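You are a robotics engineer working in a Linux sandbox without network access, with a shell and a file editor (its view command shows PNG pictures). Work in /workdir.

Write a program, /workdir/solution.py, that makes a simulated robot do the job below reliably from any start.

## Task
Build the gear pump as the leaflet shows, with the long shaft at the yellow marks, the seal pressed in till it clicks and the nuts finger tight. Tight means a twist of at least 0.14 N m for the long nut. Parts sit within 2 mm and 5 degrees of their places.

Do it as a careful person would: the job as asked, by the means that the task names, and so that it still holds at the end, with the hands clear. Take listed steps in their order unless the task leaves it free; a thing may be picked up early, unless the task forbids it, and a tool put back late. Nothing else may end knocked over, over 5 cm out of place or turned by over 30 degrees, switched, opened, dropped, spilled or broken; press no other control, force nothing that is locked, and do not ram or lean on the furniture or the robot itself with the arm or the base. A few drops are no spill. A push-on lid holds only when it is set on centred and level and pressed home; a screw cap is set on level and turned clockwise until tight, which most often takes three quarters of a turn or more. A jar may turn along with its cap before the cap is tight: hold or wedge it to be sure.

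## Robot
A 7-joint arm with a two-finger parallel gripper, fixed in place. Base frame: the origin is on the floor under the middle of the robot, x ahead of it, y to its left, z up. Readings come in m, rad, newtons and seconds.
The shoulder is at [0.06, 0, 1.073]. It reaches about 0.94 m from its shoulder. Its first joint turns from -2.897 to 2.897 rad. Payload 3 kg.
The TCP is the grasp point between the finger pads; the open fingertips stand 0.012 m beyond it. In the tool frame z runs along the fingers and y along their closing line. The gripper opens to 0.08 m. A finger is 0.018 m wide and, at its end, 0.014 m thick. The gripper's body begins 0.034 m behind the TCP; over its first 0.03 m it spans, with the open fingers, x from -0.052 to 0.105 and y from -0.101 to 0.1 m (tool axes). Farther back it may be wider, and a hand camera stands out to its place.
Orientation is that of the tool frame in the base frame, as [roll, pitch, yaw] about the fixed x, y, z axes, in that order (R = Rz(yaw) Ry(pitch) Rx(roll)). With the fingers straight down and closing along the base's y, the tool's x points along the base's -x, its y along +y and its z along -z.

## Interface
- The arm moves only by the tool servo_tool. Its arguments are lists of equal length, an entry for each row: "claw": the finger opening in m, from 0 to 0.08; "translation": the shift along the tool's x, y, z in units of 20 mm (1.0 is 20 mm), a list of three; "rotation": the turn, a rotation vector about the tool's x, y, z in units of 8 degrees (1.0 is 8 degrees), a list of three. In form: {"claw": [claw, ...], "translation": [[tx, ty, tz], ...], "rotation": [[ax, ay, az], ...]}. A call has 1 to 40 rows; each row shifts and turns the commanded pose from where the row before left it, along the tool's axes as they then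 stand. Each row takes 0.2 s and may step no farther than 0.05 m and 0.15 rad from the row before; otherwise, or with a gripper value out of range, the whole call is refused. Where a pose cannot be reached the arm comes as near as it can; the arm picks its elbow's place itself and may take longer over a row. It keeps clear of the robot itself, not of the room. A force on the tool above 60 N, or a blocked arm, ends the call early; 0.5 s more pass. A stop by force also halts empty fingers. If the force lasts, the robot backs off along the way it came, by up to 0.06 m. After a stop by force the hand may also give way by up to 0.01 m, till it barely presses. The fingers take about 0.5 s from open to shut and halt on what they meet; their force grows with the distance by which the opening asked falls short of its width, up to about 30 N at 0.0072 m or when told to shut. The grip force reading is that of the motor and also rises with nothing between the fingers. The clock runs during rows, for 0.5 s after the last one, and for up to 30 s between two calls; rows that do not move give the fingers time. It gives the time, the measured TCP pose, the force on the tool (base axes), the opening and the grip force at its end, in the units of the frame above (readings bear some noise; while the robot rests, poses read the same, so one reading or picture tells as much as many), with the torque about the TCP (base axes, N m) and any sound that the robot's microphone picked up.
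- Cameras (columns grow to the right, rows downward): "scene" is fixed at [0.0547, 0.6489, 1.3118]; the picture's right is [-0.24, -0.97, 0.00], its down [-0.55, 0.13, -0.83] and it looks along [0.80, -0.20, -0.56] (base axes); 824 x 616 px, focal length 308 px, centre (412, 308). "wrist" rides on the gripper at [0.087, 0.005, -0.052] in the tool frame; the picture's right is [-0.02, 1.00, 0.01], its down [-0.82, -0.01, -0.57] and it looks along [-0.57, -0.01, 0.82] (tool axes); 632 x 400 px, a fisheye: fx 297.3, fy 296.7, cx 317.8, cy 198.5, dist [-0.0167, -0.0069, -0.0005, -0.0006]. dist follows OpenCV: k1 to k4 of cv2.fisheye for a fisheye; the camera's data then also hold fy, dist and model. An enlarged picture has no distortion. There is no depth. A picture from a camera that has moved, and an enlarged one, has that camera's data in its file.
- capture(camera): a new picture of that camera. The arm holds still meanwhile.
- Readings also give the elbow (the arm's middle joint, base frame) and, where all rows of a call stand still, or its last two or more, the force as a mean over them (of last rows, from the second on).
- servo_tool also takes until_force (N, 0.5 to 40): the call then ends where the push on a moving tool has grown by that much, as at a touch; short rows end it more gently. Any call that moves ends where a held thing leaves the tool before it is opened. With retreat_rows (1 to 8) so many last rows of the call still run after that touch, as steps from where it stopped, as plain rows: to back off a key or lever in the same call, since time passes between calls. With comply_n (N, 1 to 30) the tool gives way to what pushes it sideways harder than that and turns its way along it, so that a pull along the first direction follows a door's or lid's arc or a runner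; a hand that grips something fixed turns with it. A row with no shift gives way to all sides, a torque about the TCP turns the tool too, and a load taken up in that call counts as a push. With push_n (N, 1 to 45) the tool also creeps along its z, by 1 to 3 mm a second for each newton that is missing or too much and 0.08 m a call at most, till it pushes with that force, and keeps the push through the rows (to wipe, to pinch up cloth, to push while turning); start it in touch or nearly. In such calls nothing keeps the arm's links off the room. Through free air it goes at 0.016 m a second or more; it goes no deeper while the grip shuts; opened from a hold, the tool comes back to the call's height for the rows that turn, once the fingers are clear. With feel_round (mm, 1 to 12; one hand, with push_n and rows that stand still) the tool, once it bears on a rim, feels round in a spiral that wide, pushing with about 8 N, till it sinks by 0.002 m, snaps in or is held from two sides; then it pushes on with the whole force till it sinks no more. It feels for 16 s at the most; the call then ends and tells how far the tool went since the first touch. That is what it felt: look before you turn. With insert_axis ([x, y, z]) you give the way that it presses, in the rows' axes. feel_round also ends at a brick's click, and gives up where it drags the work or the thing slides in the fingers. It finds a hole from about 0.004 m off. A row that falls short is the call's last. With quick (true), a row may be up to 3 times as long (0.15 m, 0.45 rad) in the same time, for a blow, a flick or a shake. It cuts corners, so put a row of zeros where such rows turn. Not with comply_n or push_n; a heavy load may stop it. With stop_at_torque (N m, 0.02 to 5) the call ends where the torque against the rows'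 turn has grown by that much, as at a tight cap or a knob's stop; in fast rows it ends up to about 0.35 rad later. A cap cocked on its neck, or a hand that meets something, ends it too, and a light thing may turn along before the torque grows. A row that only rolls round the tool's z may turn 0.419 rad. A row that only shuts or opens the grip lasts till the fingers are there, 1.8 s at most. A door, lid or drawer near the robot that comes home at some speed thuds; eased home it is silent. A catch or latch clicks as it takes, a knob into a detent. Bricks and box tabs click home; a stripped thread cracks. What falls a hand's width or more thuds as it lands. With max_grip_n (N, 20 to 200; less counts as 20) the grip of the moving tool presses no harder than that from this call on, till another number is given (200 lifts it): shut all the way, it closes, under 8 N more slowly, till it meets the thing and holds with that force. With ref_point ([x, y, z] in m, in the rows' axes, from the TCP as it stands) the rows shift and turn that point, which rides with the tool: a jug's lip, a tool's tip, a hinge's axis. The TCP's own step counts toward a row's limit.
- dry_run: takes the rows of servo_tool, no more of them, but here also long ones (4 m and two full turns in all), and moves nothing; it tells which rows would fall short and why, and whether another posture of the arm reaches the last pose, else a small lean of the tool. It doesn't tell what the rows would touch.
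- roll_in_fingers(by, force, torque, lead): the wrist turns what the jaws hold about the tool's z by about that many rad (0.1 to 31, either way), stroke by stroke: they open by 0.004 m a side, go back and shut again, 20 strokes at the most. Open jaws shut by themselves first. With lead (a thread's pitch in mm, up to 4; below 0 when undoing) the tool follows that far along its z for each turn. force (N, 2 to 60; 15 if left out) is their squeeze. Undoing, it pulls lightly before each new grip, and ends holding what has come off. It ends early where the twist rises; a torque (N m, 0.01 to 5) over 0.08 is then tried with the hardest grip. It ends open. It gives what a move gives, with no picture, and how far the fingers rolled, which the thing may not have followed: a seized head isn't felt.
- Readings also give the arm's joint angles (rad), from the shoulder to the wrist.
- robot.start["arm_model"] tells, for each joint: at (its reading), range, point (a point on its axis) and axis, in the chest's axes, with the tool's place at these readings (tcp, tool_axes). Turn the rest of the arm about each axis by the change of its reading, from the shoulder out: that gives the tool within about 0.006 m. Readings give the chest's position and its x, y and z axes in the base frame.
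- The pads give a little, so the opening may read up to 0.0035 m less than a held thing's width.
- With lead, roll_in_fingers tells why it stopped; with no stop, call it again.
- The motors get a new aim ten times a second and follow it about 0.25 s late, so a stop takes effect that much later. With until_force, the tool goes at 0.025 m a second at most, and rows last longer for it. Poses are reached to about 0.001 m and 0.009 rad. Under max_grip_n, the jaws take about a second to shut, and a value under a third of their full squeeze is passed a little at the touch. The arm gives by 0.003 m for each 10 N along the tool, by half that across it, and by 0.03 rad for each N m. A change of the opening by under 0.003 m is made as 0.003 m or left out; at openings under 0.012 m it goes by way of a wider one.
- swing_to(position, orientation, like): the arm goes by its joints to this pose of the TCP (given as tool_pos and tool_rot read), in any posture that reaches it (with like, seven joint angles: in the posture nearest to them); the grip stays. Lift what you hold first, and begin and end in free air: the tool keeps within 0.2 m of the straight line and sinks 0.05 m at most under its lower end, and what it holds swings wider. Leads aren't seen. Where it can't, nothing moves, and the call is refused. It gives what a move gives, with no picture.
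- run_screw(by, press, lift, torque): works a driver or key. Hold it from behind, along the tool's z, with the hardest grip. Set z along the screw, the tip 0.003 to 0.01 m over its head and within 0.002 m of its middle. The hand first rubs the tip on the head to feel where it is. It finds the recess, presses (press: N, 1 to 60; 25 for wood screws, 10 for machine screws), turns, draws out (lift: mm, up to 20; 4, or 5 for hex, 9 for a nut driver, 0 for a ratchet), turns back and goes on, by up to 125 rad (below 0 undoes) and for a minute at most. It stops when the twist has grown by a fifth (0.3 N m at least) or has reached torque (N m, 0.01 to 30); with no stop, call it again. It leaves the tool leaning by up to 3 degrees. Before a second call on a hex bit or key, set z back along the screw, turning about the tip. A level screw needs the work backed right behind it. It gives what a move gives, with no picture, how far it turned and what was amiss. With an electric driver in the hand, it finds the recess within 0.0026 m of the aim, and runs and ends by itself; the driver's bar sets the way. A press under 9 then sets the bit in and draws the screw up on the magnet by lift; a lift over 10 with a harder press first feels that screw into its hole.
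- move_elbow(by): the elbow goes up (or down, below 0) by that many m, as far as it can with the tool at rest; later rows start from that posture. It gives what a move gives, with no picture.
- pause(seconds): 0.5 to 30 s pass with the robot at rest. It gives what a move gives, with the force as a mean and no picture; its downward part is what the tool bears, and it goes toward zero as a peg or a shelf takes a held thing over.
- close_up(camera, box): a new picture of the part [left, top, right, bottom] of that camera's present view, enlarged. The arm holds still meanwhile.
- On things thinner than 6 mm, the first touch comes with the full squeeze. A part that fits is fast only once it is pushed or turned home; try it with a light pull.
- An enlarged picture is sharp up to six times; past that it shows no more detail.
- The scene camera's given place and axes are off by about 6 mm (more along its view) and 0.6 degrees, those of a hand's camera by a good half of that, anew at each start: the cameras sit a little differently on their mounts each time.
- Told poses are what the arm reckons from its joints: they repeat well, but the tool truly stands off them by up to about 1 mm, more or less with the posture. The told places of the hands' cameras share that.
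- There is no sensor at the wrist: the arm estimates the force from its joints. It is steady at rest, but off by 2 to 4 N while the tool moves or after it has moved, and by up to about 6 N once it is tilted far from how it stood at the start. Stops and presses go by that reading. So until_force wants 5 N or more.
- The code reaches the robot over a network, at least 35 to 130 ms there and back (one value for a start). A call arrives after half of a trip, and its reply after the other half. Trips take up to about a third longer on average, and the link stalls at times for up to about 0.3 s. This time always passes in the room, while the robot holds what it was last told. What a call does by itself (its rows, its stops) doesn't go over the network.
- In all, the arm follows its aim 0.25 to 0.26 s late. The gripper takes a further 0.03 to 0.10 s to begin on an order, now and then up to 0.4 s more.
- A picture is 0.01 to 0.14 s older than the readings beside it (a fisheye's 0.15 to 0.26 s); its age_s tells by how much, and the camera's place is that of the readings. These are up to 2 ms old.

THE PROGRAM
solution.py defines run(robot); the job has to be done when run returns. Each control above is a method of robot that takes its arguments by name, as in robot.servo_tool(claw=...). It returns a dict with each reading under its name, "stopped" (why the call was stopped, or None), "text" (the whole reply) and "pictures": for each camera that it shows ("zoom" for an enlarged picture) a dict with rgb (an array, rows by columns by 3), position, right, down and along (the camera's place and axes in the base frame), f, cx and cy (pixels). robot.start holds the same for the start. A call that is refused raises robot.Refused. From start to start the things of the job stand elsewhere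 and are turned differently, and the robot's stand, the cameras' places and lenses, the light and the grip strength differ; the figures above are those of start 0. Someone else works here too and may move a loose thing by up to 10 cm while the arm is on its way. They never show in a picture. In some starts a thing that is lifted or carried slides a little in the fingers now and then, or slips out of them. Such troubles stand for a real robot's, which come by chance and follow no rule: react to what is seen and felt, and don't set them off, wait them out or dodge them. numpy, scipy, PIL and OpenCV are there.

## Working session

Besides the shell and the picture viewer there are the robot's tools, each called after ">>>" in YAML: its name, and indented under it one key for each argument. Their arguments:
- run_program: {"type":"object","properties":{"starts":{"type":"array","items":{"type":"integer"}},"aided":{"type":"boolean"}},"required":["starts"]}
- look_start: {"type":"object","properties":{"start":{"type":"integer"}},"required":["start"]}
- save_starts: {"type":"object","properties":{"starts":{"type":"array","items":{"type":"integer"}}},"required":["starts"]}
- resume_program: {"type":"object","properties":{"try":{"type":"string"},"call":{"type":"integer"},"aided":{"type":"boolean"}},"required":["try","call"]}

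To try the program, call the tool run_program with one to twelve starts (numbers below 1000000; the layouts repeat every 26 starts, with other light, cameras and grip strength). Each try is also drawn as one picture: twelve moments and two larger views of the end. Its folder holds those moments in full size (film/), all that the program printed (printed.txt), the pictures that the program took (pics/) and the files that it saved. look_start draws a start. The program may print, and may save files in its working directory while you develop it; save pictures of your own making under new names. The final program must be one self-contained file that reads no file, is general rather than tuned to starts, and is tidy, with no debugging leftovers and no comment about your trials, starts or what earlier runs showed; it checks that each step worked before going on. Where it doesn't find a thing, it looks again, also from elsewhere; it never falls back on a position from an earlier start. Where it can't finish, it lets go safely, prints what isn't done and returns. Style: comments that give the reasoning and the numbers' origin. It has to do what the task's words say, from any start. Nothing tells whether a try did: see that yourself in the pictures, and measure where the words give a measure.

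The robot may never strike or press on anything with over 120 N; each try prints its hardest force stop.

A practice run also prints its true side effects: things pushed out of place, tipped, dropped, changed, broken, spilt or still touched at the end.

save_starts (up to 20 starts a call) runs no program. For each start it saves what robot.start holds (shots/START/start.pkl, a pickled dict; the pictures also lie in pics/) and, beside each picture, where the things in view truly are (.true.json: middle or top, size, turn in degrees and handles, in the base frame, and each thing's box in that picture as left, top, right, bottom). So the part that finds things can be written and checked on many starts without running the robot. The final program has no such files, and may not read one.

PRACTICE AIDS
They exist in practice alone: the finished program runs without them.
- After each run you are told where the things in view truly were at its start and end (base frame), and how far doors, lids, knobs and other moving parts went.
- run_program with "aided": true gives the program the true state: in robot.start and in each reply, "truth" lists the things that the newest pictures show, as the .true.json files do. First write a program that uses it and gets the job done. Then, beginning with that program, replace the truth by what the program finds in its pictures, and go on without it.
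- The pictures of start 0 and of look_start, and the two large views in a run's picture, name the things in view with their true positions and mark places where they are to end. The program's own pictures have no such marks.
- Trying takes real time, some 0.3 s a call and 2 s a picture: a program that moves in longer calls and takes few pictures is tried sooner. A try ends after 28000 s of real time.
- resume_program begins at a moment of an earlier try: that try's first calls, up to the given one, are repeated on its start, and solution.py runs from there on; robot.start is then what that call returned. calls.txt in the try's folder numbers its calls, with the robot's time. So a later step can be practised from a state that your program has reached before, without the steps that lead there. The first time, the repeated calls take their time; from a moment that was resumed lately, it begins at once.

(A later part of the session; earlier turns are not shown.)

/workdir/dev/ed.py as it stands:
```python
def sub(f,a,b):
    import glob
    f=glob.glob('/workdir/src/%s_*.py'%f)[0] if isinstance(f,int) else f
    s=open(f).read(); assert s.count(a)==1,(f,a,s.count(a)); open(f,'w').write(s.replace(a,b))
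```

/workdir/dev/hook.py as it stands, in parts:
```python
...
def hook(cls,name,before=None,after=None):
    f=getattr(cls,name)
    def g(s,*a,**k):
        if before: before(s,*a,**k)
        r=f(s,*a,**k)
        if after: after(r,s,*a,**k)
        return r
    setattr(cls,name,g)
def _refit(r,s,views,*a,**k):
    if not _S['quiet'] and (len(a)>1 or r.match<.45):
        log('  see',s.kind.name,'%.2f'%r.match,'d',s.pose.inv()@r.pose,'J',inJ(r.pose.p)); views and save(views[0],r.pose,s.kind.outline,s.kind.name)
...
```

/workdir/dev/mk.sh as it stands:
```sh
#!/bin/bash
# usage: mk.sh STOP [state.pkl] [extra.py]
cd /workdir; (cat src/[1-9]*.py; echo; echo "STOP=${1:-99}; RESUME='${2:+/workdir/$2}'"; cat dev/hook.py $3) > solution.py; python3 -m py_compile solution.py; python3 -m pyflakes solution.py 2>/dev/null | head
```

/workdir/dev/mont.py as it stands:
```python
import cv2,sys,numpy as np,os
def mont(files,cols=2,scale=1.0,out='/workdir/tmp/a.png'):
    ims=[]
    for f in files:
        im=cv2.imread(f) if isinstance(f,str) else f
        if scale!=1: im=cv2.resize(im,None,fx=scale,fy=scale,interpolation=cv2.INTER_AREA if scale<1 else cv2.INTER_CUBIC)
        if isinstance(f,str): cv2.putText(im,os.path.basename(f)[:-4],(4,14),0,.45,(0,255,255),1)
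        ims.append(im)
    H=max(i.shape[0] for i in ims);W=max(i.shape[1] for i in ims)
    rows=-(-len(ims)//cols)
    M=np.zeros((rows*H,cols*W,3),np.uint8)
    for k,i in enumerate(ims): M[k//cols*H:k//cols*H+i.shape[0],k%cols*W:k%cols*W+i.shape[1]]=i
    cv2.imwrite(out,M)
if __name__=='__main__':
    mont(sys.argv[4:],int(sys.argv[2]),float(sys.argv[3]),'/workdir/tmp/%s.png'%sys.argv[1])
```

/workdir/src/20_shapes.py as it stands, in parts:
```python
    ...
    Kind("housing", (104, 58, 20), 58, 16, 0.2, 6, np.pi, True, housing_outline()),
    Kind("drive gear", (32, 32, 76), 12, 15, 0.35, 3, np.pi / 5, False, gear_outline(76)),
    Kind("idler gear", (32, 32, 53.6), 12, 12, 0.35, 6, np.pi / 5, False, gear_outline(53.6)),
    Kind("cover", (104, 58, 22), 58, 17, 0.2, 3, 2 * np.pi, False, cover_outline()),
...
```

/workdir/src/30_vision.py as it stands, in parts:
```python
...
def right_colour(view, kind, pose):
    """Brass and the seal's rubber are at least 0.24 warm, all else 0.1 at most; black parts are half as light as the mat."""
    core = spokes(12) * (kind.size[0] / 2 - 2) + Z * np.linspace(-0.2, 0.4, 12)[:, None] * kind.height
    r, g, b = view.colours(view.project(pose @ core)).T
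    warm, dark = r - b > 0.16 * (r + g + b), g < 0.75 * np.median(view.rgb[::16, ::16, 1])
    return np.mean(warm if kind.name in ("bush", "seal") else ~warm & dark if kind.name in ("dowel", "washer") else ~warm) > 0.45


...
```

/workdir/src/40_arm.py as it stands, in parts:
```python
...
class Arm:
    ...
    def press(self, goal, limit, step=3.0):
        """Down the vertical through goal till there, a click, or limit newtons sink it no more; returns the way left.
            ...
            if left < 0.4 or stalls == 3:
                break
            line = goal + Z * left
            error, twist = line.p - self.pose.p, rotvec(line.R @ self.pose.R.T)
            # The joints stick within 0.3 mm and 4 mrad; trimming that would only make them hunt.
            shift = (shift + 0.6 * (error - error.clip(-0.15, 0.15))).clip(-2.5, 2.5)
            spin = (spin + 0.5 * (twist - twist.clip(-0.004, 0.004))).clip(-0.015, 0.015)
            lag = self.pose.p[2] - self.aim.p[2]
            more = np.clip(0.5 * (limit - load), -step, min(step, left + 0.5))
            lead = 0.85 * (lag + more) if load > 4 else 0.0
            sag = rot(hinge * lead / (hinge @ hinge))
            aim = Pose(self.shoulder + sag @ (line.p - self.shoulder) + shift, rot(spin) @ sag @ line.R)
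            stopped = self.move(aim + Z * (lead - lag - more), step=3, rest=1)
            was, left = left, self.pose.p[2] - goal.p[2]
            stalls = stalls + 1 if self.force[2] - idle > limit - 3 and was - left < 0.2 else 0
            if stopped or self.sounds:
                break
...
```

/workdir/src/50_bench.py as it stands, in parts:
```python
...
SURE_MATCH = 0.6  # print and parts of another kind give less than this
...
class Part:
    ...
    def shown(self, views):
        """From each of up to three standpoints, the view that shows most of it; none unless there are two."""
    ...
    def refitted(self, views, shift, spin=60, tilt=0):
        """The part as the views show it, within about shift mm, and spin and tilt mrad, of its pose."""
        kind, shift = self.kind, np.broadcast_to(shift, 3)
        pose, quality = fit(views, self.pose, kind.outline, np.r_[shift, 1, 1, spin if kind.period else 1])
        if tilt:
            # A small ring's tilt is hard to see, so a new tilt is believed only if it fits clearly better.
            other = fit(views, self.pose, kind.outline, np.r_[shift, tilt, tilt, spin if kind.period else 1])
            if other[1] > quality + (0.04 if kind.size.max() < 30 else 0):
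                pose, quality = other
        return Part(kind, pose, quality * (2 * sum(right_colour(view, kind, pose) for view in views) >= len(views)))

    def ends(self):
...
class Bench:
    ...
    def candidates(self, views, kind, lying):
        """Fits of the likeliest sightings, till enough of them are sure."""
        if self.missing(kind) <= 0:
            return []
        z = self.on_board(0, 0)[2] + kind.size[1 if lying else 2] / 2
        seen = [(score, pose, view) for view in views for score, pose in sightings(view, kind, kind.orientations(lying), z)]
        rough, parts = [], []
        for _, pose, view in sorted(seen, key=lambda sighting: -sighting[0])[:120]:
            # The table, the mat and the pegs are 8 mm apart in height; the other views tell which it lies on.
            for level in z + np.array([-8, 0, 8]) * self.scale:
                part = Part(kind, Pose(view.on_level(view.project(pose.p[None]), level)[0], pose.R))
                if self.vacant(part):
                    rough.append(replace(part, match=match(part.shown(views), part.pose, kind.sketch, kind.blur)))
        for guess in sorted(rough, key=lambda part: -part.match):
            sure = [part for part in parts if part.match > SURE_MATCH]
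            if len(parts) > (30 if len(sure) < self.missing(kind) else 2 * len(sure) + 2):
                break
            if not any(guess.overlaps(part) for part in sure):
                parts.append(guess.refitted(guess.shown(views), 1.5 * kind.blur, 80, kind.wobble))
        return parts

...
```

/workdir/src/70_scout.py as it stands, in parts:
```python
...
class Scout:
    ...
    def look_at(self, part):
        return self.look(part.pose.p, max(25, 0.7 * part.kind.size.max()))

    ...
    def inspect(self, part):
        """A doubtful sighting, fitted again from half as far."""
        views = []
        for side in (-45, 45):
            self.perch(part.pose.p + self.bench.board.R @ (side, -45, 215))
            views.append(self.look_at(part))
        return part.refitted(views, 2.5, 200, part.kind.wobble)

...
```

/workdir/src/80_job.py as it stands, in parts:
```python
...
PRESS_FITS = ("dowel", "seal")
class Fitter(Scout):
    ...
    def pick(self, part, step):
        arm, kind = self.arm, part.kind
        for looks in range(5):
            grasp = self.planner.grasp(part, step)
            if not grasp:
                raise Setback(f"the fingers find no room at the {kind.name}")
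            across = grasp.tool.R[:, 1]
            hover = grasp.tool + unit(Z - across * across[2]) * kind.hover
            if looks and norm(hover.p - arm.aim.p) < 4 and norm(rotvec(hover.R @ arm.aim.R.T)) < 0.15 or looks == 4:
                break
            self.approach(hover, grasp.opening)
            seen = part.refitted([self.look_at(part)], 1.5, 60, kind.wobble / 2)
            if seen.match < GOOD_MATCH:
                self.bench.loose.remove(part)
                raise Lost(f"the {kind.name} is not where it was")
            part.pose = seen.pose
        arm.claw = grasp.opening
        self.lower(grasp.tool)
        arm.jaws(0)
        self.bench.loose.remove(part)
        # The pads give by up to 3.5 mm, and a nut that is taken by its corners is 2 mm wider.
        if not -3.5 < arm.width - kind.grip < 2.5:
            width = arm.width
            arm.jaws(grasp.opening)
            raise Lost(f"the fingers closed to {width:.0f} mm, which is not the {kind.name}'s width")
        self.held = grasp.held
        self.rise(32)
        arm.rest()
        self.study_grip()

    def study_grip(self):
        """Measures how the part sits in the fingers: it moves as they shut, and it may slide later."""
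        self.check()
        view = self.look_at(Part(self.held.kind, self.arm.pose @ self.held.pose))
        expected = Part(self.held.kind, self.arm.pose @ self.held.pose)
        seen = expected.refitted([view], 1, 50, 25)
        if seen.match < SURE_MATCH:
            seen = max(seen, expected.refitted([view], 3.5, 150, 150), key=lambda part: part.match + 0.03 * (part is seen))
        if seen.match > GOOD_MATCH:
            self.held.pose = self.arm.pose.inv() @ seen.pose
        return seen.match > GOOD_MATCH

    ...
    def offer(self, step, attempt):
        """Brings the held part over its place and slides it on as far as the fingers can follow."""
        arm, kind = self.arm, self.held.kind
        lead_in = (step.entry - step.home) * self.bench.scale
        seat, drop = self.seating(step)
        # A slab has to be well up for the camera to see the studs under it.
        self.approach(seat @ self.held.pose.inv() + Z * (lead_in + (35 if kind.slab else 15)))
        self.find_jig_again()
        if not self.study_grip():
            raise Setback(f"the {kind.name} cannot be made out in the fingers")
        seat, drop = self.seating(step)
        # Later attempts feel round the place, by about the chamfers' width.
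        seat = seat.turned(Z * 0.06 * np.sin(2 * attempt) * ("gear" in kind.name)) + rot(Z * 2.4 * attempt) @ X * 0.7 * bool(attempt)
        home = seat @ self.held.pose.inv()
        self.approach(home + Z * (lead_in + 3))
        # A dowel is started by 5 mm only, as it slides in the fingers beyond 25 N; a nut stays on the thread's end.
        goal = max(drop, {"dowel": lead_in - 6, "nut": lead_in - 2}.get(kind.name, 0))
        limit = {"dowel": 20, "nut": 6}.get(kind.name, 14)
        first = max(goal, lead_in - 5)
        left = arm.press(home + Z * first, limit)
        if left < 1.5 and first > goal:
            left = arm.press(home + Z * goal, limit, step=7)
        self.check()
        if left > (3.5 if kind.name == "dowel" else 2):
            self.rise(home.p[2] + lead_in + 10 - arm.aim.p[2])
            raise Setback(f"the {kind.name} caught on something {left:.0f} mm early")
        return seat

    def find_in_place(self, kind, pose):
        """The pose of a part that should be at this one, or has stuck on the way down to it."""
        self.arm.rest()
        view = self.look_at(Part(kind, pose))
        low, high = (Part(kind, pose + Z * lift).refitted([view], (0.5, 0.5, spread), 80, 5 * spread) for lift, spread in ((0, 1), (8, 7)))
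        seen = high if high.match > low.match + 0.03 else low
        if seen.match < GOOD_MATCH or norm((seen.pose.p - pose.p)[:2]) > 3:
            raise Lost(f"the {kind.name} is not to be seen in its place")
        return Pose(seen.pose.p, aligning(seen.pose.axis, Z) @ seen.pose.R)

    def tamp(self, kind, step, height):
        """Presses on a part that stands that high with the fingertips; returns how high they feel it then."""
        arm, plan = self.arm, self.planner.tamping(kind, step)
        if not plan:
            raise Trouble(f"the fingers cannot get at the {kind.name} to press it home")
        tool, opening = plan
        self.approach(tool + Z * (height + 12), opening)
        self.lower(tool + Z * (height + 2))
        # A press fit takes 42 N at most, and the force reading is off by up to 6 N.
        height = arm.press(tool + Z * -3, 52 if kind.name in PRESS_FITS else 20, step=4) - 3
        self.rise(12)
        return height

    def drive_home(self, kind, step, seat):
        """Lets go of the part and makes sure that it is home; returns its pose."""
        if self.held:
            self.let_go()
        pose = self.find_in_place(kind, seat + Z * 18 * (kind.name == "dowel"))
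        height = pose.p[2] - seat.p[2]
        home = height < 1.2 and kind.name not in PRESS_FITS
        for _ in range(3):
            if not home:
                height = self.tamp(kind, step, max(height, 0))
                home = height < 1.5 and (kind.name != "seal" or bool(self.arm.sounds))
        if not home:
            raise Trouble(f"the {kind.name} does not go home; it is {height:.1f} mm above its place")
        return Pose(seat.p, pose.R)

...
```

```bash
cd /workdir && dev/lg 027_start1 | cut -c1-200 | sed -n 3,16p; echo; dev/lg 027_start2 | cut -c1-230 | grep -v stock | sed -n 5,200p | cut -d'|' -f2- | head -90
```

```text
75|102|118 stock [('sid', 0.84, ([-174., 12., -32])), ('sid', 0.84, ([-314., 12., -32])), ('hou', 0.83, ([-76., -228., -32])), ('cov', 0.74, ([-288., -244., -30])), ('bus', 0.86, ([76., -111., -35])),
75|102|118 STEP 0 bush
75|102|118 pick [127 -173.5 -35.2]
79|111|125 see bush 0.78 d [0.6 0.3 0.1][0 0 0] J [127.2 -172.8 -35.1]
84|118|135 see bush 0.64 d [0.2 0.1 0.2][0 0 0] J [126.9 -172.7 -3.1]
84|118|135 held [0.5 0.2 13] [-150 0 -989] w 16.6 42.5
88|126|143 jig 0.71 [0.3 0 0.3][0 0 0]
89|126|144 see bush 0.64 d [-0.2 0.2 0.1][0 0 0] J [-13.7 0.1 21.5]
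94|132|156 press [-12.3 0.2 15.4] left -2.3 3.9/-2 2.7/3 -2.3/0 -0.3/-1
98|136|161 see bush 0.00 d [0.3 -0.4 -0][0 0 0] J [-14 0.1 -7.5]
98|136|161 see bush 0.00 d [0.3 -0.4 -8][0 0 0] J [-14 0.1 -7.5]
98|136|161 PRINT bush: the bush is not to be seen in its place; trying again
129|154|188 stock [('sid', 0.84, ([-175., 12., -32])), ('sid', 0.84, ([-315., 11., -32])), ('hou', 0.83, ([-76., -228., -32])), ('cov', 0.74, ([-289., -244., -31])), ('bus', 0.86, ([76., -111., -35]))
129|154|188 pick [75.6 -111.1 -35.3]

100|118 see bush 0.64 d [0.6 0.5 0.4][0 0 0] J [12.2 -142 -1.2]
100|118 held [1.2 -0.3 12.7] [-150 0 -989] w 15.7 61.0
108|125 jig 0.68 [-0.1 0.1 -0.2][0 0 0]
108|127 see bush 0.66 d [0.1 0 0][0 0 0] J [-12.8 -0.5 22.1]
114|138 press [-12.5 -0.3 14.5] left 0.0 5.6/1 1.9/2 0.0/2 0.0/2
116|145 press [-12.5 -0.3 13.9] left -0.2 -0.2/2 -0.2/2
120|150 see bush 0.85 d [-0.4 -0.2 0][0 0 0] J [-13.5 -0.1 -7.3]
120|150 see bush 0.85 d [-0.4 -0.2 -8][0 0 0] J [-13.5 -0.1 -7.3]
120|150 STEP 1 bush
120|150 pick [273.7 -206.4 -33.4]
130|158 see bush 0.00 d [0 0 0][0 0 0] J [273.7 -206.4 -33.4]
130|158 PRINT bush: the bush is not where it was; trying again
156|187 pick [182.5 -195.8 -33.1]
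172|196 see bush 0.71 d [0.2 1.1 -0.7][0 0 0] J [182 -194.8 -33.8]
179|202 see bush 0.60 d [-0.4 1.7 0.5][0 0 0] J [182.1 -194.1 -1.7]
179|202 see bush 0.60 d [-0.4 1.8 0.6][0 0 0] J [182.1 -194 -1.6]
179|202 held [2.2 -0.4 12.4] [-149 0 -989] w 16.0 60.7
191|215 jig 0.74 [-0.3 -0.2 0.2][0 0 1]
191|216 see bush 0.64 d [0 0.1 0][0 0 0] J [13.8 0.3 21.8]
198|229 press [13.4 0.4 14.4] left -0.5 4.5/1 3.6/4 -0.5/2 -0.1/1
202|234 see bush 0.78 d [0.1 -0.3 0.2][0 0 0] J [13.4 0.1 -7.1]
202|234 see bush 0.78 d [0.1 -0.3 -7.8][0 0 0] J [13.4 0.1 -7]
202|234 STEP 2 dowel
202|234 pick [271.1 6.3 -17.6]
211|240 see dowel 0.66 d [-0.2 0.4 0][-4 -1 0] J [270.6 6.5 -17.6]
218|250 see dowel 0.54 d [-0.5 -0.4 -0.2][8 7 0] J [270.4 6.2 13.9]
218|250 see dowel 0.54 d [-0.6 -0.4 -0.2][8 7 0] J [270.3 6.2 13.9]
218|250 held [0.7 -0.1 20.9] [-2 -10 -1000] w 6.7 60.8
226|258 jig 0.73 [0.2 0 0.3][0 0 0]
226|259 see dowel 0.43 d [0.5 0.2 -0.2][-1 -9 0] J [0.4 21.5 38.5]
226|259 see dowel 0.43 d [-0.4 -0.3 0.3][0 0 0] J [-0.7 21.5 38.9]
233|275 press [0.3 21.1 39.3] left -0.7 5.7/2 2.7/2 2.7/7 -0.7/5 -0.7/-0
234|278 press [0.3 21.1 38.3] left 0.3 0.3/1
239|283 see dowel 0.23 d [-0.5 -0.3 -2.8][-3 -4 0] J [-0.5 20.8 24.9]
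239|283 see dowel 0.63 d [-0.1 -0.1 -17.7][-2 -5 0] J [-0.1 20.8 18]
239|283 tamp 8.3
263|353 press [0 20.8 42] left 2.7 11.5/5 9.5/8 6.5/10 3.2/11 2.8/16 2.8/21 2.8/24 2.7/31 2.7/35 2.7/40 2.7/45 2.7/51 2.6/52 2.6/55 2.7/54 3.0/2
264|355 tamped -0.3
264|355 STEP 3 dowel
264|355 pick [327.3 6.5 -17.8]
274|362 see dowel 0.59 d [-0.6 0.2 -0][-6 14 0] J [326.8 6.2 -17.8]
281|366 see dowel 0.60 d [-0 0.3 -0][0 0 0] J [326.5 6.5 -17.9]
288|376 see dowel 0.70 d [-0.6 -0.6 0.9][-16 38 0] J [325.6 5.7 14.9]
288|376 held [5.2 -0.3 18.9] [-334 -5 -942] w 6.4 60.8
296|385 jig 0.82 [0.1 0 -0.4][0 0 0]
296|386 see dowel 0.63 d [-0.3 -0.5 0][0 0 0] J [0.2 -21.4 38.6]
304|404 press [-0.6 -21.8 37.8] left 0.2 5.9/1 5.9/6 2.4/7 0.2/8 0.2/3
309|422 press [-0.6 -21.8 36.8] left -0.1 1.2/5 1.0/10 0.7/10 -0.1/11 -0.1/1
313|427 see dowel 0.31 d [0 -0.1 -2.4][0 0 0] J [0.1 -20.9 25.3]
313|427 see dowel 0.62 d [0.1 -0 -19.6][-3 -4 0] J [0.1 -20.8 16.1]
313|427 tamp 6.4
337|487 press [0 -20.8 42] left 3.2 9.9/5 9.4/10 5.6/13 3.3/15 3.3/21 3.3/27 3.3/34 3.2/41 3.2/46 3.2/52 3.2/54 3.2/54 3.4/3
338|489 tamped 0.2
338|489 STEP 4 side plate
338|489 pick [-169.2 11.4 -31.5]
348|496 see side plate 0.70 d [0.2 -0.6 0.5][0 0 1] J [-169.3 12 -31]
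354|509 see side plate 0.60 d [-0.2 -0.3 0][-4 -3 4] J [-168.8 11.8 0.5]
354|509 see side plate 0.60 d [-0.2 -0.3 0][-4 -3 4] J [-168.8 11.8 0.5]
354|509 held [0.2 -0.3 8.1] [3 4 -1000] w 55.7 61.4
360|518 jig 0.71 [-0.1 0.1 -0][0 0 -1]
360|519 see side plate 0.62 d [-0 0 -0][0 0 0] J [0 -1 97.7]
367|532 press [-0.3 -0.3 65.6] left -0.7 4.6/0 1.8/-0 -0.7/0 -0.7/-0
378|563 press [-0.3 -0.3 18.4] left -0.2 39.7/0 33.5/0 26.6/-0 19.0/0 12.4/0 5.5/-0 -0.2/0 -0.2/0
382|568 see side plate 0.65 d [-0.2 0.2 -0.3][0 0 -1] J [0.2 -0.2 1.7]
382|568 see side plate 0.65 d [-0.1 0.2 -8.3][0 -1 -1] J [0.1 -0.2 1.6]
382|568 STEP 5 housing
382|568 pick [-68.9 -234.2 -30.3]
392|575 see housing 0.76 d [0 -0.7 -0.6][-13 0 2] J [-69.1 -233.6 -30.8]
399|587 see housing 0.70 d [-0.3 -0.3 0.5][-9 -2 -2] J [-68.6 -232.9 1.6]
399|587 held [0.3 -0.3 5.7] [2 9 -1000] w 56.0 60.5
404|595 jig 0.61 [0.2 0.2 -0][0 0 0]
404|596 see housing 0.71 d [0 0 -0][0 0 0] J [-0.1 -0.4 104.7]
411|606 press [-0.3 -0.2 71] left -0.7 4.2/-1 2.0/-0 -0.7/-0 -0.2/-0
423|632 press [-0.3 -0.2 19.3] left 0.3 44.4/0 37.7/-1 30.6/0 24.3/-1 17.3/-0 10.1/-0 3.5/0 0.3/3 0.3/1
428|637 see housing 0.68 d [-0.1 0.1 0.6][1 0 -5] J [0.1 -0.1 14.2]
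428|637 see housing 0.69 d [0.3 0.1 -7.7][1 0 -4] J [-0.3 -0.1 13.9]
428|637 STEP 6 drive gear
428|637 pick [158 6 -1.9]
434|642 see drive gear 0.71 d [1 -0.5 0.8][-10 -13 -6] J [158.8 6.8 -1.1]
441|659 see drive gear 0.58 d [-0.2 0.7 0.4][11 5 -171] J [158.6 7 31.3]
441|659 see drive gear 0.58 d [-0.3 0.7 0.4][12 5 -173] J [158.6 7 31.3]
441|659 held [-0.2 -0.7 33.9] [4 12 -1000] w 10.9 60.8
447|666 jig 0.81 [-0.3 0.1 0.2][0 0 1]
447|667 see drive gear 0.55 d [0 0 0][0 0 -7] J [-12.8 -0.1 58.6]
447|667 see drive gear 0.55 d [0 0 0][0 0 -6] J [-12.8 -0.1 58.6]
454|699 press [-13 -0.3 73] left -0.4 5.1/0 2.1/0 -0.4/1 0.1/-0
468|914 press [-13 -0.3 58.4] left 0.4 7.6/1 1.3/0 0.5/3 0.5/4 0.4/6 0.4/7 0.4/8 0.4/8 0.4/9 0.4/12 0.5/15 0.4/12 0.5/2
473|923 see drive gear 0.71 d [0.2 -0.3 0.6][1 -7 1] J [-12.9 -0.3 25.1]
473|923 see drive gear 0.71 d [0.2 -0.3 -7.5][2 -9 0] J [-12.9 -0.3 25]
473|923 STEP 7 idler gear
```

```bash
cd /workdir && dev/lg 027_start2 | cut -c1-200 | grep -v stock | cut -d'|' -f2- | sed -n '/STEP 7/,$p' | head -22;  python3 dev/mont.py a 5 .42 $(ls runs/027_start1/d098*.jpg | head -1) $(ls runs/027_start2/d*dowel.jpg | sed -n '2p;4p;10p') $(ls runs/027_start2/d*drive*.jpg | sed -n '2p;6p') $(ls runs/027_start2/d*idler*.jpg | sed -n '1p;2p;5p;6p')
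```

```text
473|923 STEP 7 idler gear
473|924 pick [214.7 6 -13.2]
481|929 see idler gear 0.69 d [0.3 0.2 0.4][-3 1 0] J [214.5 6.3 -12.8]
488|954 see idler gear 0.38 d [-0.3 0.1 -0][0 0 -103] J [214.8 6.4 18]
488|954 see idler gear 0.48 d [-0.3 0.3 0.1][-1 5 178] J [214.9 6.5 18.1]
488|954 held [0.1 -0.4 26.3] [4 4 -1000] w 10.6 61.2
488|954 set_down
498|964 see idler gear 0.43 d [-0 -0 -0.1][2 -1 -1] J [-28.9 -204.7 4.1]
498|964 see idler gear 0.43 d [-0 -0 -0.1][2 -1 -1] J [-28.9 -204.7 4.1]
506|1040 press [-29 -204.3 9.5] left 2.0 2.6/-1 2.0/1 2.0/5 2.0/6 2.0/6 2.0/4
510|1068 pick [-28.9 -204 -14.8]
512|1071 see idler gear 0.67 d [0.9 -0.2 -0.1][0 0 3] J [-28.5 -204.8 -14.9]
519|1096 see idler gear 0.35 d [-0.2 0.3 1.4][0 5 104] J [-28.3 -205.1 17.4]
519|1096 see idler gear 0.42 d [-0.2 0.2 1.4][0 1 -241] J [-28.3 -205.2 17.3]
519|1096 held [0.1 -0.3 25] [0 0 -1000] w 10.6 60.8
519|1096 set_down
521|1098 see idler gear 0.44 d [-0.1 0.1 0.1][-1 5 -4] J [-28.1 -205.2 4.1]
521|1098 see idler gear 0.44 d [-0.1 0.1 0.1][-1 4 -3] J [-28.1 -205.2 4.1]
530|1174 press [-29.1 -204.3 8.1] left 2.3 2.8/0 2.4/3 2.3/6 2.3/6 2.3/6 2.4/4
533|1187 pick [-28.9 -204 -14.8]
536|1189 see idler gear 0.64 d [0.6 -0.2 -0.1][0 0 -6] J [-29 -204.7 -15]
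543|1212 see idler gear 0.41 d [-0.5 -0.8 1.1][0 0 -6] J [-29.3 -205.4 16.8]
```

View /workdir/tmp/a.png

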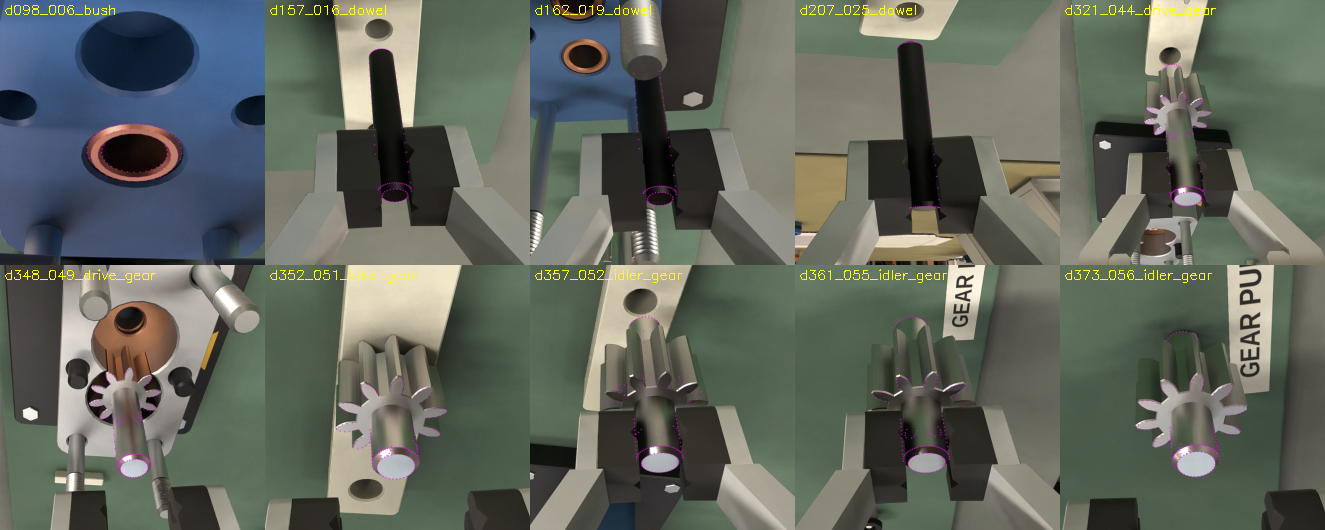

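```bash
cd /workdir && cat > tmp/e.py <<'E'
from ed import sub
sub(50,'''        return Part(kind, pose, quality * (2 * sum(right_colour(view, kind, pose) for view in views) >= len(views)))
''','''        return Part(kind, pose, quality)

    def recognised(self, views, shift, spin):
        """The same for a loose part, which also has to have the right colour in at least half of the views."""
        seen = self.refitted(views, shift, spin, self.kind.wobble)
        seen.match *= 2 * sum(right_colour(view, seen.kind, seen.pose) for view in views) >= len(views)
        return seen
''')
sub(50,"guess.refitted(guess.shown(views), 1.5 * kind.blur, 80, kind.wobble)","guess.recognised(guess.shown(views), 1.5 * kind.blur, 80)")
sub(70,"part.refitted(views, 2.5, 200, part.kind.wobble)","part.recognised(views, 2.5, 200)")
sub(80,"part.refitted([self.look_at(part)], 1.5, 60, kind.wobble / 2)","part.recognised([self.look_at(part)], 1.5, 60)")
sub(20,"12, 12, 0.35, 6,","12, 12, 0.35, 10,"); sub(20,"12, 15, 0.35, 3,","12, 15, 0.35, 10,")
sub(80,'''        seen = expected.refitted([view], 1, 50, 25)
''','''        spin = 50 if expected.kind.slab else 250  # a shaft rolls into the pads' grooves
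        seen = expected.refitted([view], 1, spin, 25)
''')
sub(80,"3.5, 150, 150)","3.5, spin, 150)")
sub(80,'"nut": lead_in - 2}.get(kind.name, 0))','"nut": lead_in - 2}.get(kind.name, 1))')
sub(80,"first = max(goal, lead_in - 5)","first = goal if goal > lead_in - 8 else lead_in - 5")
sub(80,'''        low, high = (Part(kind, pose + Z * lift).refitted([view], (0.5, 0.5, spread), 80, 5 * spread) for lift, spread in ((0, 1), (8, 7)))
        seen = high if high.match > low.match + 0.03 else low
''','''        seen = Part(kind, pose).refitted([view], (0.5, 0.5, 1), 100)
        for lift in (5, 15):
            if seen.match < SURE_MATCH:
                other = Part(kind, pose + Z * lift).refitted([view], (0.5, 0.5, 4), 100, 30)
                seen = other if other.match > seen.match + 0.03 else seen
''')
sub(80,'seat + Z * 18 * (kind.name == "dowel")','seat')
sub(80,'''        height = arm.press(tool + Z * -3, 52 if kind.name in PRESS_FITS else 20, step=4) - 3
''','''        beyond = 2.5 if kind.name == "seal" else 0  # there it is the click that ends the push
        height = arm.press(tool + Z * -beyond, 52 if kind.name in PRESS_FITS else 20, step=5) - beyond
''')
sub(40,"-step, min(step, left + 0.5))","-step, step if load > 8 else min(step, left + 0.5))")
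sub('/workdir/dev/hook.py',"(len(a)>1 or r.match<.45)","(len(a)>1 or r.match<.45) and (len(views)==1 or r.match>0)")
E
dev/py tmp/e.py; dev/mk.sh 15
```

```text
(no output)
```

>>> run_program:
  starts: [0,1,2,5,10,20]
  aided: true

```text
start 0: the program ran to its end; ended at 847 s after 713 calls; force stops 0; side effects: none; picture: runs/028_start0/film.png
truly, at the start (base frame, m): drive gear middle [0.784, 0.354, 0.79], turned -50.0 degrees; idler gear middle [0.821, 0.31, 0.779], turned -50.0 degrees; journal bush middle [0.694, 0.168, 0.757], turned -76.0 degrees; dowel pin middle [0.853, 0.239, 0.774], turned 159.0 degrees; side plate middle [0.572, 0.617, 0.76], turned -50.0 degrees; journal bush middle [0.642, 0.135, 0.757], turned -178.0 degrees; dowel pin middle [0.895, 0.221, 0.774], turned 91.0 degrees; side plate middle [0.483, 0.725, 0.76], turned -50.0 degrees; gear housing middle [0.374, 0.648, 0.76], turned -27.0 degrees; pump front cover middle [0.493, 0.434, 0.761], turned -61.0 degrees; thick washer middle [0.324, 0.611, 0.76], turned 121.0 degrees; thick washer middle [0.357, 0.572, 0.76], turned -68.0 degrees; thick washer middle [0.39, 0.533, 0.76], turned -56.0 degrees; thick washer middle [0.424, 0.493, 0.76], turned 108.0 degrees; shaft seal middle [0.782, 0.26, 0.755], turned 153.0 degrees; long nut middle [0.55, 0.26, 0.757], turned 144.0 degrees
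truly, at the end (base frame, m): drive gear middle [0.665, 0.484, 0.817], turned -49.0 degrees; idler gear middle [0.682, 0.464, 0.805], turned 112.0 degrees; dowel pin middle [0.69, 0.488, 0.802], turned 145.0 degrees; side plate middle [0.674, 0.474, 0.794], turned -50.0 degrees; dowel pin middle [0.657, 0.461, 0.802], turned 107.0 degrees; side plate middle [0.482, 0.724, 0.76], turned -50.0 degrees; gear housing middle [0.674, 0.475, 0.806], turned -50.0 degrees; pump front cover middle [0.492, 0.434, 0.761], turned -61.0 degrees; thick washer middle [0.323, 0.611, 0.76], turned 121.0 degrees; thick washer middle [0.356, 0.572, 0.76], turned -68.0 degrees; thick washer middle [0.39, 0.533, 0.76], turned -56.0 degrees; thick washer middle [0.423, 0.493, 0.76], turned 108.0 degrees; shaft seal middle [0.782, 0.26, 0.755], turned 153.0 degrees; long nut middle [0.55, 0.26, 0.757], turned 144.0 degrees; long nut middle [0.657, 0.18, 0.757], turned -46.0 degrees; long nut middle [0.741, 0.223, 0.757], turned 79.0 degrees
dowel: the dowel caught on something 6 mm early; trying again
dowel: the dowel caught on something 6 mm early; trying again
dowel: the dowel caught on something 6 mm early; trying again
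dowel: the dowel caught on something 7 mm early; trying again
side plate: the fingers find no room at the side plate; trying again
side plate: the fingers find no room at the side plate; trying again
side plate: the fingers find no room at the side plate; trying again
side plate: the fingers find no room at the side plate; trying again
side plate: the fingers find no room at the side plate; trying again
side plate: the fingers find no room at the side plate; trying again
side plate: the fingers find no room at the side plate; trying again
side plate: the fingers find no room at the side plate; trying again
side plate: the fingers find no room at the side plate; trying again
side plate: the fingers find no room at the side plate; trying again
Not finished: the side plate could not be fitted. Still to be fitted: side plate, cover, seal, washer, washer, washer, washer, nut, nut, nut, nut.

start 1: the program ran to its end; ended at 682 s after 515 calls; force stops 0; side effects: none; picture: runs/028_start1/film.png
truly, at the start (base frame, m): drive gear middle [0.654, 0.39, 0.78], turned -39.0 degrees; idler gear middle [0.699, 0.353, 0.768], turned -39.0 degrees; journal bush middle [0.512, 0.273, 0.747], turned 86.0 degrees; dowel pin middle [0.744, 0.317, 0.764], turned 100.0 degrees; side plate middle [0.396, 0.608, 0.75], turned -39.0 degrees; journal bush middle [0.512, 0.354, 0.747], turned 27.0 degrees; dowel pin middle [0.789, 0.28, 0.764], turned 145.0 degrees; side plate middle [0.288, 0.696, 0.75], turned -39.0 degrees; gear housing middle [0.32, 0.36, 0.75], turned 66.0 degrees; pump front cover middle [0.146, 0.482, 0.751], turned 106.0 degrees; thick washer middle [0.152, 0.554, 0.75], turned -55.0 degrees; thick washer middle [0.192, 0.523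, 0.75], turned -32.0 degrees; thick washer middle [0.233, 0.49, 0.75], turned 137.0 degrees; thick washer middle [0.273, 0.455, 0.75], turned 126.0 degrees; shaft seal middle [0.751, 0.202, 0.745], turned -22.0 degrees; long nut middle [0.521, 0.234, 0.747], turned 87.0 degrees
truly, at the end (base frame, m): drive gear middle [0.513, 0.496, 0.807], turned -39.0 degrees; side plate middle [0.524, 0.487, 0.784], turned -39.0 degrees; side plate middle [0.524, 0.487, 0.808], turned -39.0 degrees; gear housing middle [0.524, 0.487, 0.796], turned 141.0 degrees; pump front cover middle [0.524, 0.487, 0.821], turned -39.0 degrees; thick washer middle [0.545, 0.446, 0.834], turned -47.0 degrees; thick washer middle [0.48, 0.499, 0.834], turned -36.0 degrees; thick washer middle [0.568, 0.475, 0.834], turned 132.0 degrees; thick washer middle [0.503, 0.529, 0.834], turned 124.0 degrees; shaft seal middle [0.513, 0.496, 0.829], turned -23.0 degrees; long nut middle [0.521, 0.234, 0.747], turned 87.0 degrees; long nut middle [0.622, 0.253, 0.747], turned -128.0 degrees; long nut middle [0.601, 0.104, 0.747], turned 56.0 degrees; long nut middle [0.721, 0.194, 0.747], turned 103.0 degrees; gear pump board middle [0.468, 0.42, 0.745], turned -39.0 degrees; pump rear cover middle [0.524, 0.488, 0.792], turned -39.0 degrees
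Not finished: dev stop. Still to be fitted: nut, nut, nut, nut.

start 2: the program ran to its end; ended at 748 s after 545 calls; force stops 0; side effects: none; picture: runs/028_start2/film.png
truly, at the start (base frame, m): drive gear middle [0.758, 0.246, 0.786], turned -41.0 degrees; idler gear middle [0.8, 0.209, 0.775], turned -41.0 degrees; journal bush middle [0.703, 0.011, 0.753], turned 153.0 degrees; dowel pin middle [0.842, 0.172, 0.77], turned -120.0 degrees; side plate middle [0.515, 0.467, 0.757], turned -41.0 degrees; journal bush middle [0.55, 0.231, 0.753], turned -50.0 degrees; dowel pin middle [0.884, 0.135, 0.77], turned 16.0 degrees; side plate middle [0.414, 0.557, 0.757], turned -41.0 degrees; gear housing middle [0.428, 0.217, 0.757], turned -24.0 degrees; pump front cover middle [0.316, 0.582, 0.756], turned 54.0 degrees; thick washer middle [0.278, 0.425, 0.757], turned 126.0 degrees; thick washer middle [0.316, 0.391, 0.757], turned -26.0 degrees; thick washer middle [0.352, 0.358, 0.757], turned 148.0 degrees; thick washer middle [0.391, 0.324, 0.757], turned -42.0 degrees; shaft seal middle [0.817, 0.043, 0.752], turned 172.0 degrees; long nut middle [0.621, 0.158, 0.754], turned 174.0 degrees
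truly, at the end (base frame, m): drive gear middle [0.625, 0.354, 0.812], turned -42.0 degrees; side plate middle [0.635, 0.345, 0.789], turned -41.0 degrees; side plate middle [0.635, 0.346, 0.813], turned -41.0 degrees; gear housing middle [0.635, 0.346, 0.801], turned -41.0 degrees; pump front cover middle [0.635, 0.345, 0.825], turned -41.0 degrees; thick washer middle [0.653, 0.305, 0.838], turned 125.0 degrees; thick washer middle [0.592, 0.358, 0.838], turned -29.0 degrees; thick washer middle [0.616, 0.386, 0.838], turned 154.0 degrees; thick washer middle [0.677, 0.332, 0.838], turned -46.0 degrees; shaft seal middle [0.625, 0.354, 0.833], turned 170.0 degrees; long nut middle [0.622, 0.158, 0.754], turned 174.0 degrees; long nut middle [0.726, 0.108, 0.754], turned 96.0 degrees; long nut middle [0.751, 0.003, 0.754], turned -135.0 degrees; long nut middle [0.791, -0.026, 0.754], turned 40.0 degrees; gear pump board middle [0.578, 0.282, 0.752], turned -41.0 degrees; pump rear cover middle [0.635, 0.346, 0.798], turned -41.0 degrees
bush: the bush is not where it was; trying again
Not finished: dev stop. Still to be fitted: nut, nut, nut, nut.

start 5: the program ran to its end; ended at 527 s after 359 calls; force stops 0; side effects: none; picture: runs/028_start5/film.png
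truly, at the start (base frame, m): drive gear middle [0.83, 0.273, 0.789], turned -50.0 degrees; idler gear middle [0.867, 0.231, 0.778], turned -50.0 degrees; journal bush middle [0.683, 0.125, 0.756], turned -100.0 degrees; dowel pin middle [0.886, 0.175, 0.773], turned 163.0 degrees; side plate middle [0.621, 0.526, 0.76], turned -50.0 degrees; journal bush middle [0.594, 0.327, 0.756], turned 6.0 degrees; dowel pin middle [0.94, 0.145, 0.773], turned -176.0 degrees; side plate middle [0.533, 0.629, 0.76], turned -50.0 degrees; gear housing middle [0.569, 0.234, 0.76], turned -43.0 degrees; pump front cover middle [0.368, 0.611, 0.759], turned 124.0 degrees; thick washer middle [0.38, 0.516, 0.76], turned -61.0 degrees; thick washer middle [0.413, 0.477, 0.76], turned -39.0 degrees; thick washer middle [0.444, 0.44, 0.76], turned 119.0 degrees; thick washer middle [0.479, 0.402, 0.76], turned -72.0 degrees; shaft seal middle [0.82, 0.08, 0.755], turned 33.0 degrees; long nut middle [0.626, 0.145, 0.757], turned 30.0 degrees
truly, at the end (base frame, m): drive gear middle [0.713, 0.399, 0.815], turned -49.0 degrees; idler gear middle [0.547, 0.279, 0.776], turned -47.0 degrees; journal bush middle [0.731, 0.379, 0.784], turned 48.0 degrees; dowel pin middle [0.738, 0.403, 0.8], turned 149.0 degrees; side plate middle [0.722, 0.389, 0.792], turned -50.0 degrees; dowel pin middle [0.706, 0.376, 0.8], turned -151.0 degrees; side plate middle [0.533, 0.629, 0.76], turned -50.0 degrees; gear housing middle [0.722, 0.389, 0.804], turned -50.0 degrees; pump front cover middle [0.368, 0.611, 0.759], turned 125.0 degrees; thick washer middle [0.38, 0.516, 0.76], turned -61.0 degrees; thick washer middle [0.413, 0.477, 0.76], turned -39.0 degrees; thick washer middle [0.444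, 0.44, 0.76], turned 119.0 degrees; thick washer middle [0.479, 0.402, 0.76], turned -72.0 degrees; shaft seal middle [0.82, 0.08, 0.755], turned 33.0 degrees; long nut middle [0.626, 0.145, 0.757], turned 30.0 degrees; long nut middle [0.656, 0.12, 0.757], turned 163.0 degrees
Not finished: it found no way there; nothing moved. Still to be fitted: idler gear, side plate, cover, seal, washer, washer, washer, washer, nut, nut, nut, nut.

start 10: the program ran to its end; ended at 485 s after 414 calls; force stops 0; side effects: none; picture: runs/028_start10/film.png
truly, at the start (base frame, m): drive gear middle [0.785, 0.302, 0.79], turned -52.0 degrees; idler gear middle [0.82, 0.257, 0.779], turned -52.0 degrees; journal bush middle [0.431, 0.383, 0.757], turned 159.0 degrees; dowel pin middle [0.868, 0.227, 0.774], turned 88.0 degrees; side plate middle [0.585, 0.564, 0.761], turned -52.0 degrees; journal bush middle [0.714, 0.516, 0.75], turned 47.0 degrees; dowel pin middle [0.878, 0.147, 0.774], turned 49.0 degrees; side plate middle [0.501, 0.672, 0.761], turned -52.0 degrees; gear housing middle [0.297, 0.593, 0.761], turned 65.0 degrees; pump front cover middle [0.52, 0.283, 0.762], turned -162.0 degrees; thick washer middle [0.342, 0.566, 0.761], turned 116.0 degrees; thick washer middle [0.375, 0.526, 0.761], turned -59.0 degrees; thick washer middle [0.403, 0.486, 0.761], turned -68.0 degrees; thick washer middle [0.435, 0.447, 0.761], turned 126.0 degrees; shaft seal middle [0.895, 0.097, 0.756], turned 108.0 degrees; long nut middle [0.634, 0.169, 0.758], turned 52.0 degrees
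truly, at the end (base frame, m): drive gear middle [0.785, 0.302, 0.79], turned -52.0 degrees; idler gear middle [0.82, 0.257, 0.779], turned -52.0 degrees; journal bush middle [0.673, 0.433, 0.785], turned 71.0 degrees; dowel pin middle [0.868, 0.227, 0.774], turned 88.0 degrees; side plate middle [0.585, 0.564, 0.761], turned -52.0 degrees; journal bush middle [0.714, 0.516, 0.75], turned 47.0 degrees; dowel pin middle [0.878, 0.147, 0.774], turned 49.0 degrees; side plate middle [0.501, 0.672, 0.761], turned -52.0 degrees; gear housing middle [0.297, 0.593, 0.761], turned 65.0 degrees; pump front cover middle [0.52, 0.283, 0.762], turned -162.0 degrees; thick washer middle [0.342, 0.566, 0.761], turned 116.0 degrees; thick washer middle [0.375, 0.526, 0.761], turned -59.0 degrees; thick washer middle [0.403, 0.486, 0.761], turned -68.0 degrees; thick washer middle [0.435, 0.447, 0.761], turned 126.0 degrees; shaft seal middle [0.895, 0.097, 0.756], turned 108.0 degrees; long nut middle [0.634, 0.169, 0.758], turned 52.0 degrees
bush: the bush is not where it was; trying again
bush: the bush is not where it was; trying again
bush: no bush is to be seen; trying again
bush: the bush is not where it was; trying again
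bush: the bush is not where it was; trying again
bush: no bush is to be seen; trying again
bush: the bush is not where it was; trying again
bush: the bush is not where it was; trying again
bush: no bush is to be seen; trying again
bush: the bush is not where it was; trying again
Not finished: the bush could not be fitted. Still to be fitted: bush, dowel, dowel, side plate, housing, drive gear, idler gear, side plate, cover, seal, washer, washer, washer, washer, nut, nut, nut, nut.

start 20: the program ran to its end; ended at 345 s after 259 calls; force stops 0; side effects: none; picture: runs/028_start20/film.png
truly, at the start (base frame, m): drive gear middle [0.763, 0.248, 0.788], turned -45.0 degrees; idler gear middle [0.803, 0.207, 0.776], turned -45.0 degrees; journal bush middle [0.64, 0.003, 0.75], turned -109.0 degrees; dowel pin middle [0.829, 0.153, 0.772], turned 54.0 degrees; side plate middle [0.534, 0.486, 0.758], turned -45.0 degrees; journal bush middle [0.459, 0.228, 0.755], turned 33.0 degrees; dowel pin middle [0.883, 0.127, 0.772], turned -10.0 degrees; side plate middle [0.437, 0.583, 0.758], turned -45.0 degrees; gear housing middle [0.552, 0.27, 0.758], turned 93.0 degrees; pump front cover middle [0.301, 0.571, 0.758], turned -137.0 degrees; thick washer middle [0.293, 0.459, 0.758], turned -49.0 degrees; thick washer middle [0.327, 0.423, 0.758], turned 138.0 degrees; thick washer middle [0.363, 0.387, 0.758], turned 148.0 degrees; thick washer middle [0.399, 0.349, 0.758], turned 126.0 degrees; shaft seal middle [0.845, 0.114, 0.753], turned 45.0 degrees; long nut middle [0.599, 0.076, 0.755], turned -79.0 degrees
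truly, at the end (base frame, m): drive gear middle [0.763, 0.247, 0.788], turned -45.0 degrees; idler gear middle [0.803, 0.207, 0.776], turned -45.0 degrees; journal bush middle [0.655, 0.346, 0.782], turned -33.0 degrees; dowel pin middle [0.66, 0.37, 0.799], turned 57.0 degrees; side plate middle [0.533, 0.485, 0.758], turned -45.0 degrees; journal bush middle [0.636, 0.365, 0.782], turned -16.0 degrees; dowel pin middle [0.629, 0.339, 0.807], turned 56.0 degrees; side plate middle [0.437, 0.583, 0.758], turned -45.0 degrees; gear housing middle [0.552, 0.269, 0.758], turned 93.0 degrees; pump front cover middle [0.301, 0.571, 0.758], turned -137.0 degrees; thick washer middle [0.293, 0.459, 0.758], turned -49.0 degrees; thick washer middle [0.327, 0.423, 0.758], turned 138.0 degrees; thick washer middle [0.363, 0.387, 0.758], turned 148.0 degrees; thick washer middle [0.399, 0.349, 0.758], turned 126.0 degrees; shaft seal middle [0.845, 0.114, 0.753], turned 45.0 degrees; long nut middle [0.599, 0.076, 0.755], turned -79.0 degrees
dowel: the dowel caught on something 6 mm early; trying again
Not finished: the dowel does not go home; it is 7.5 mm above its place. Still to be fitted: dowel, side plate, housing, drive gear, idler gear, side plate, cover, seal, washer, washer, washer, washer, nut, nut, nut, nut.
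```

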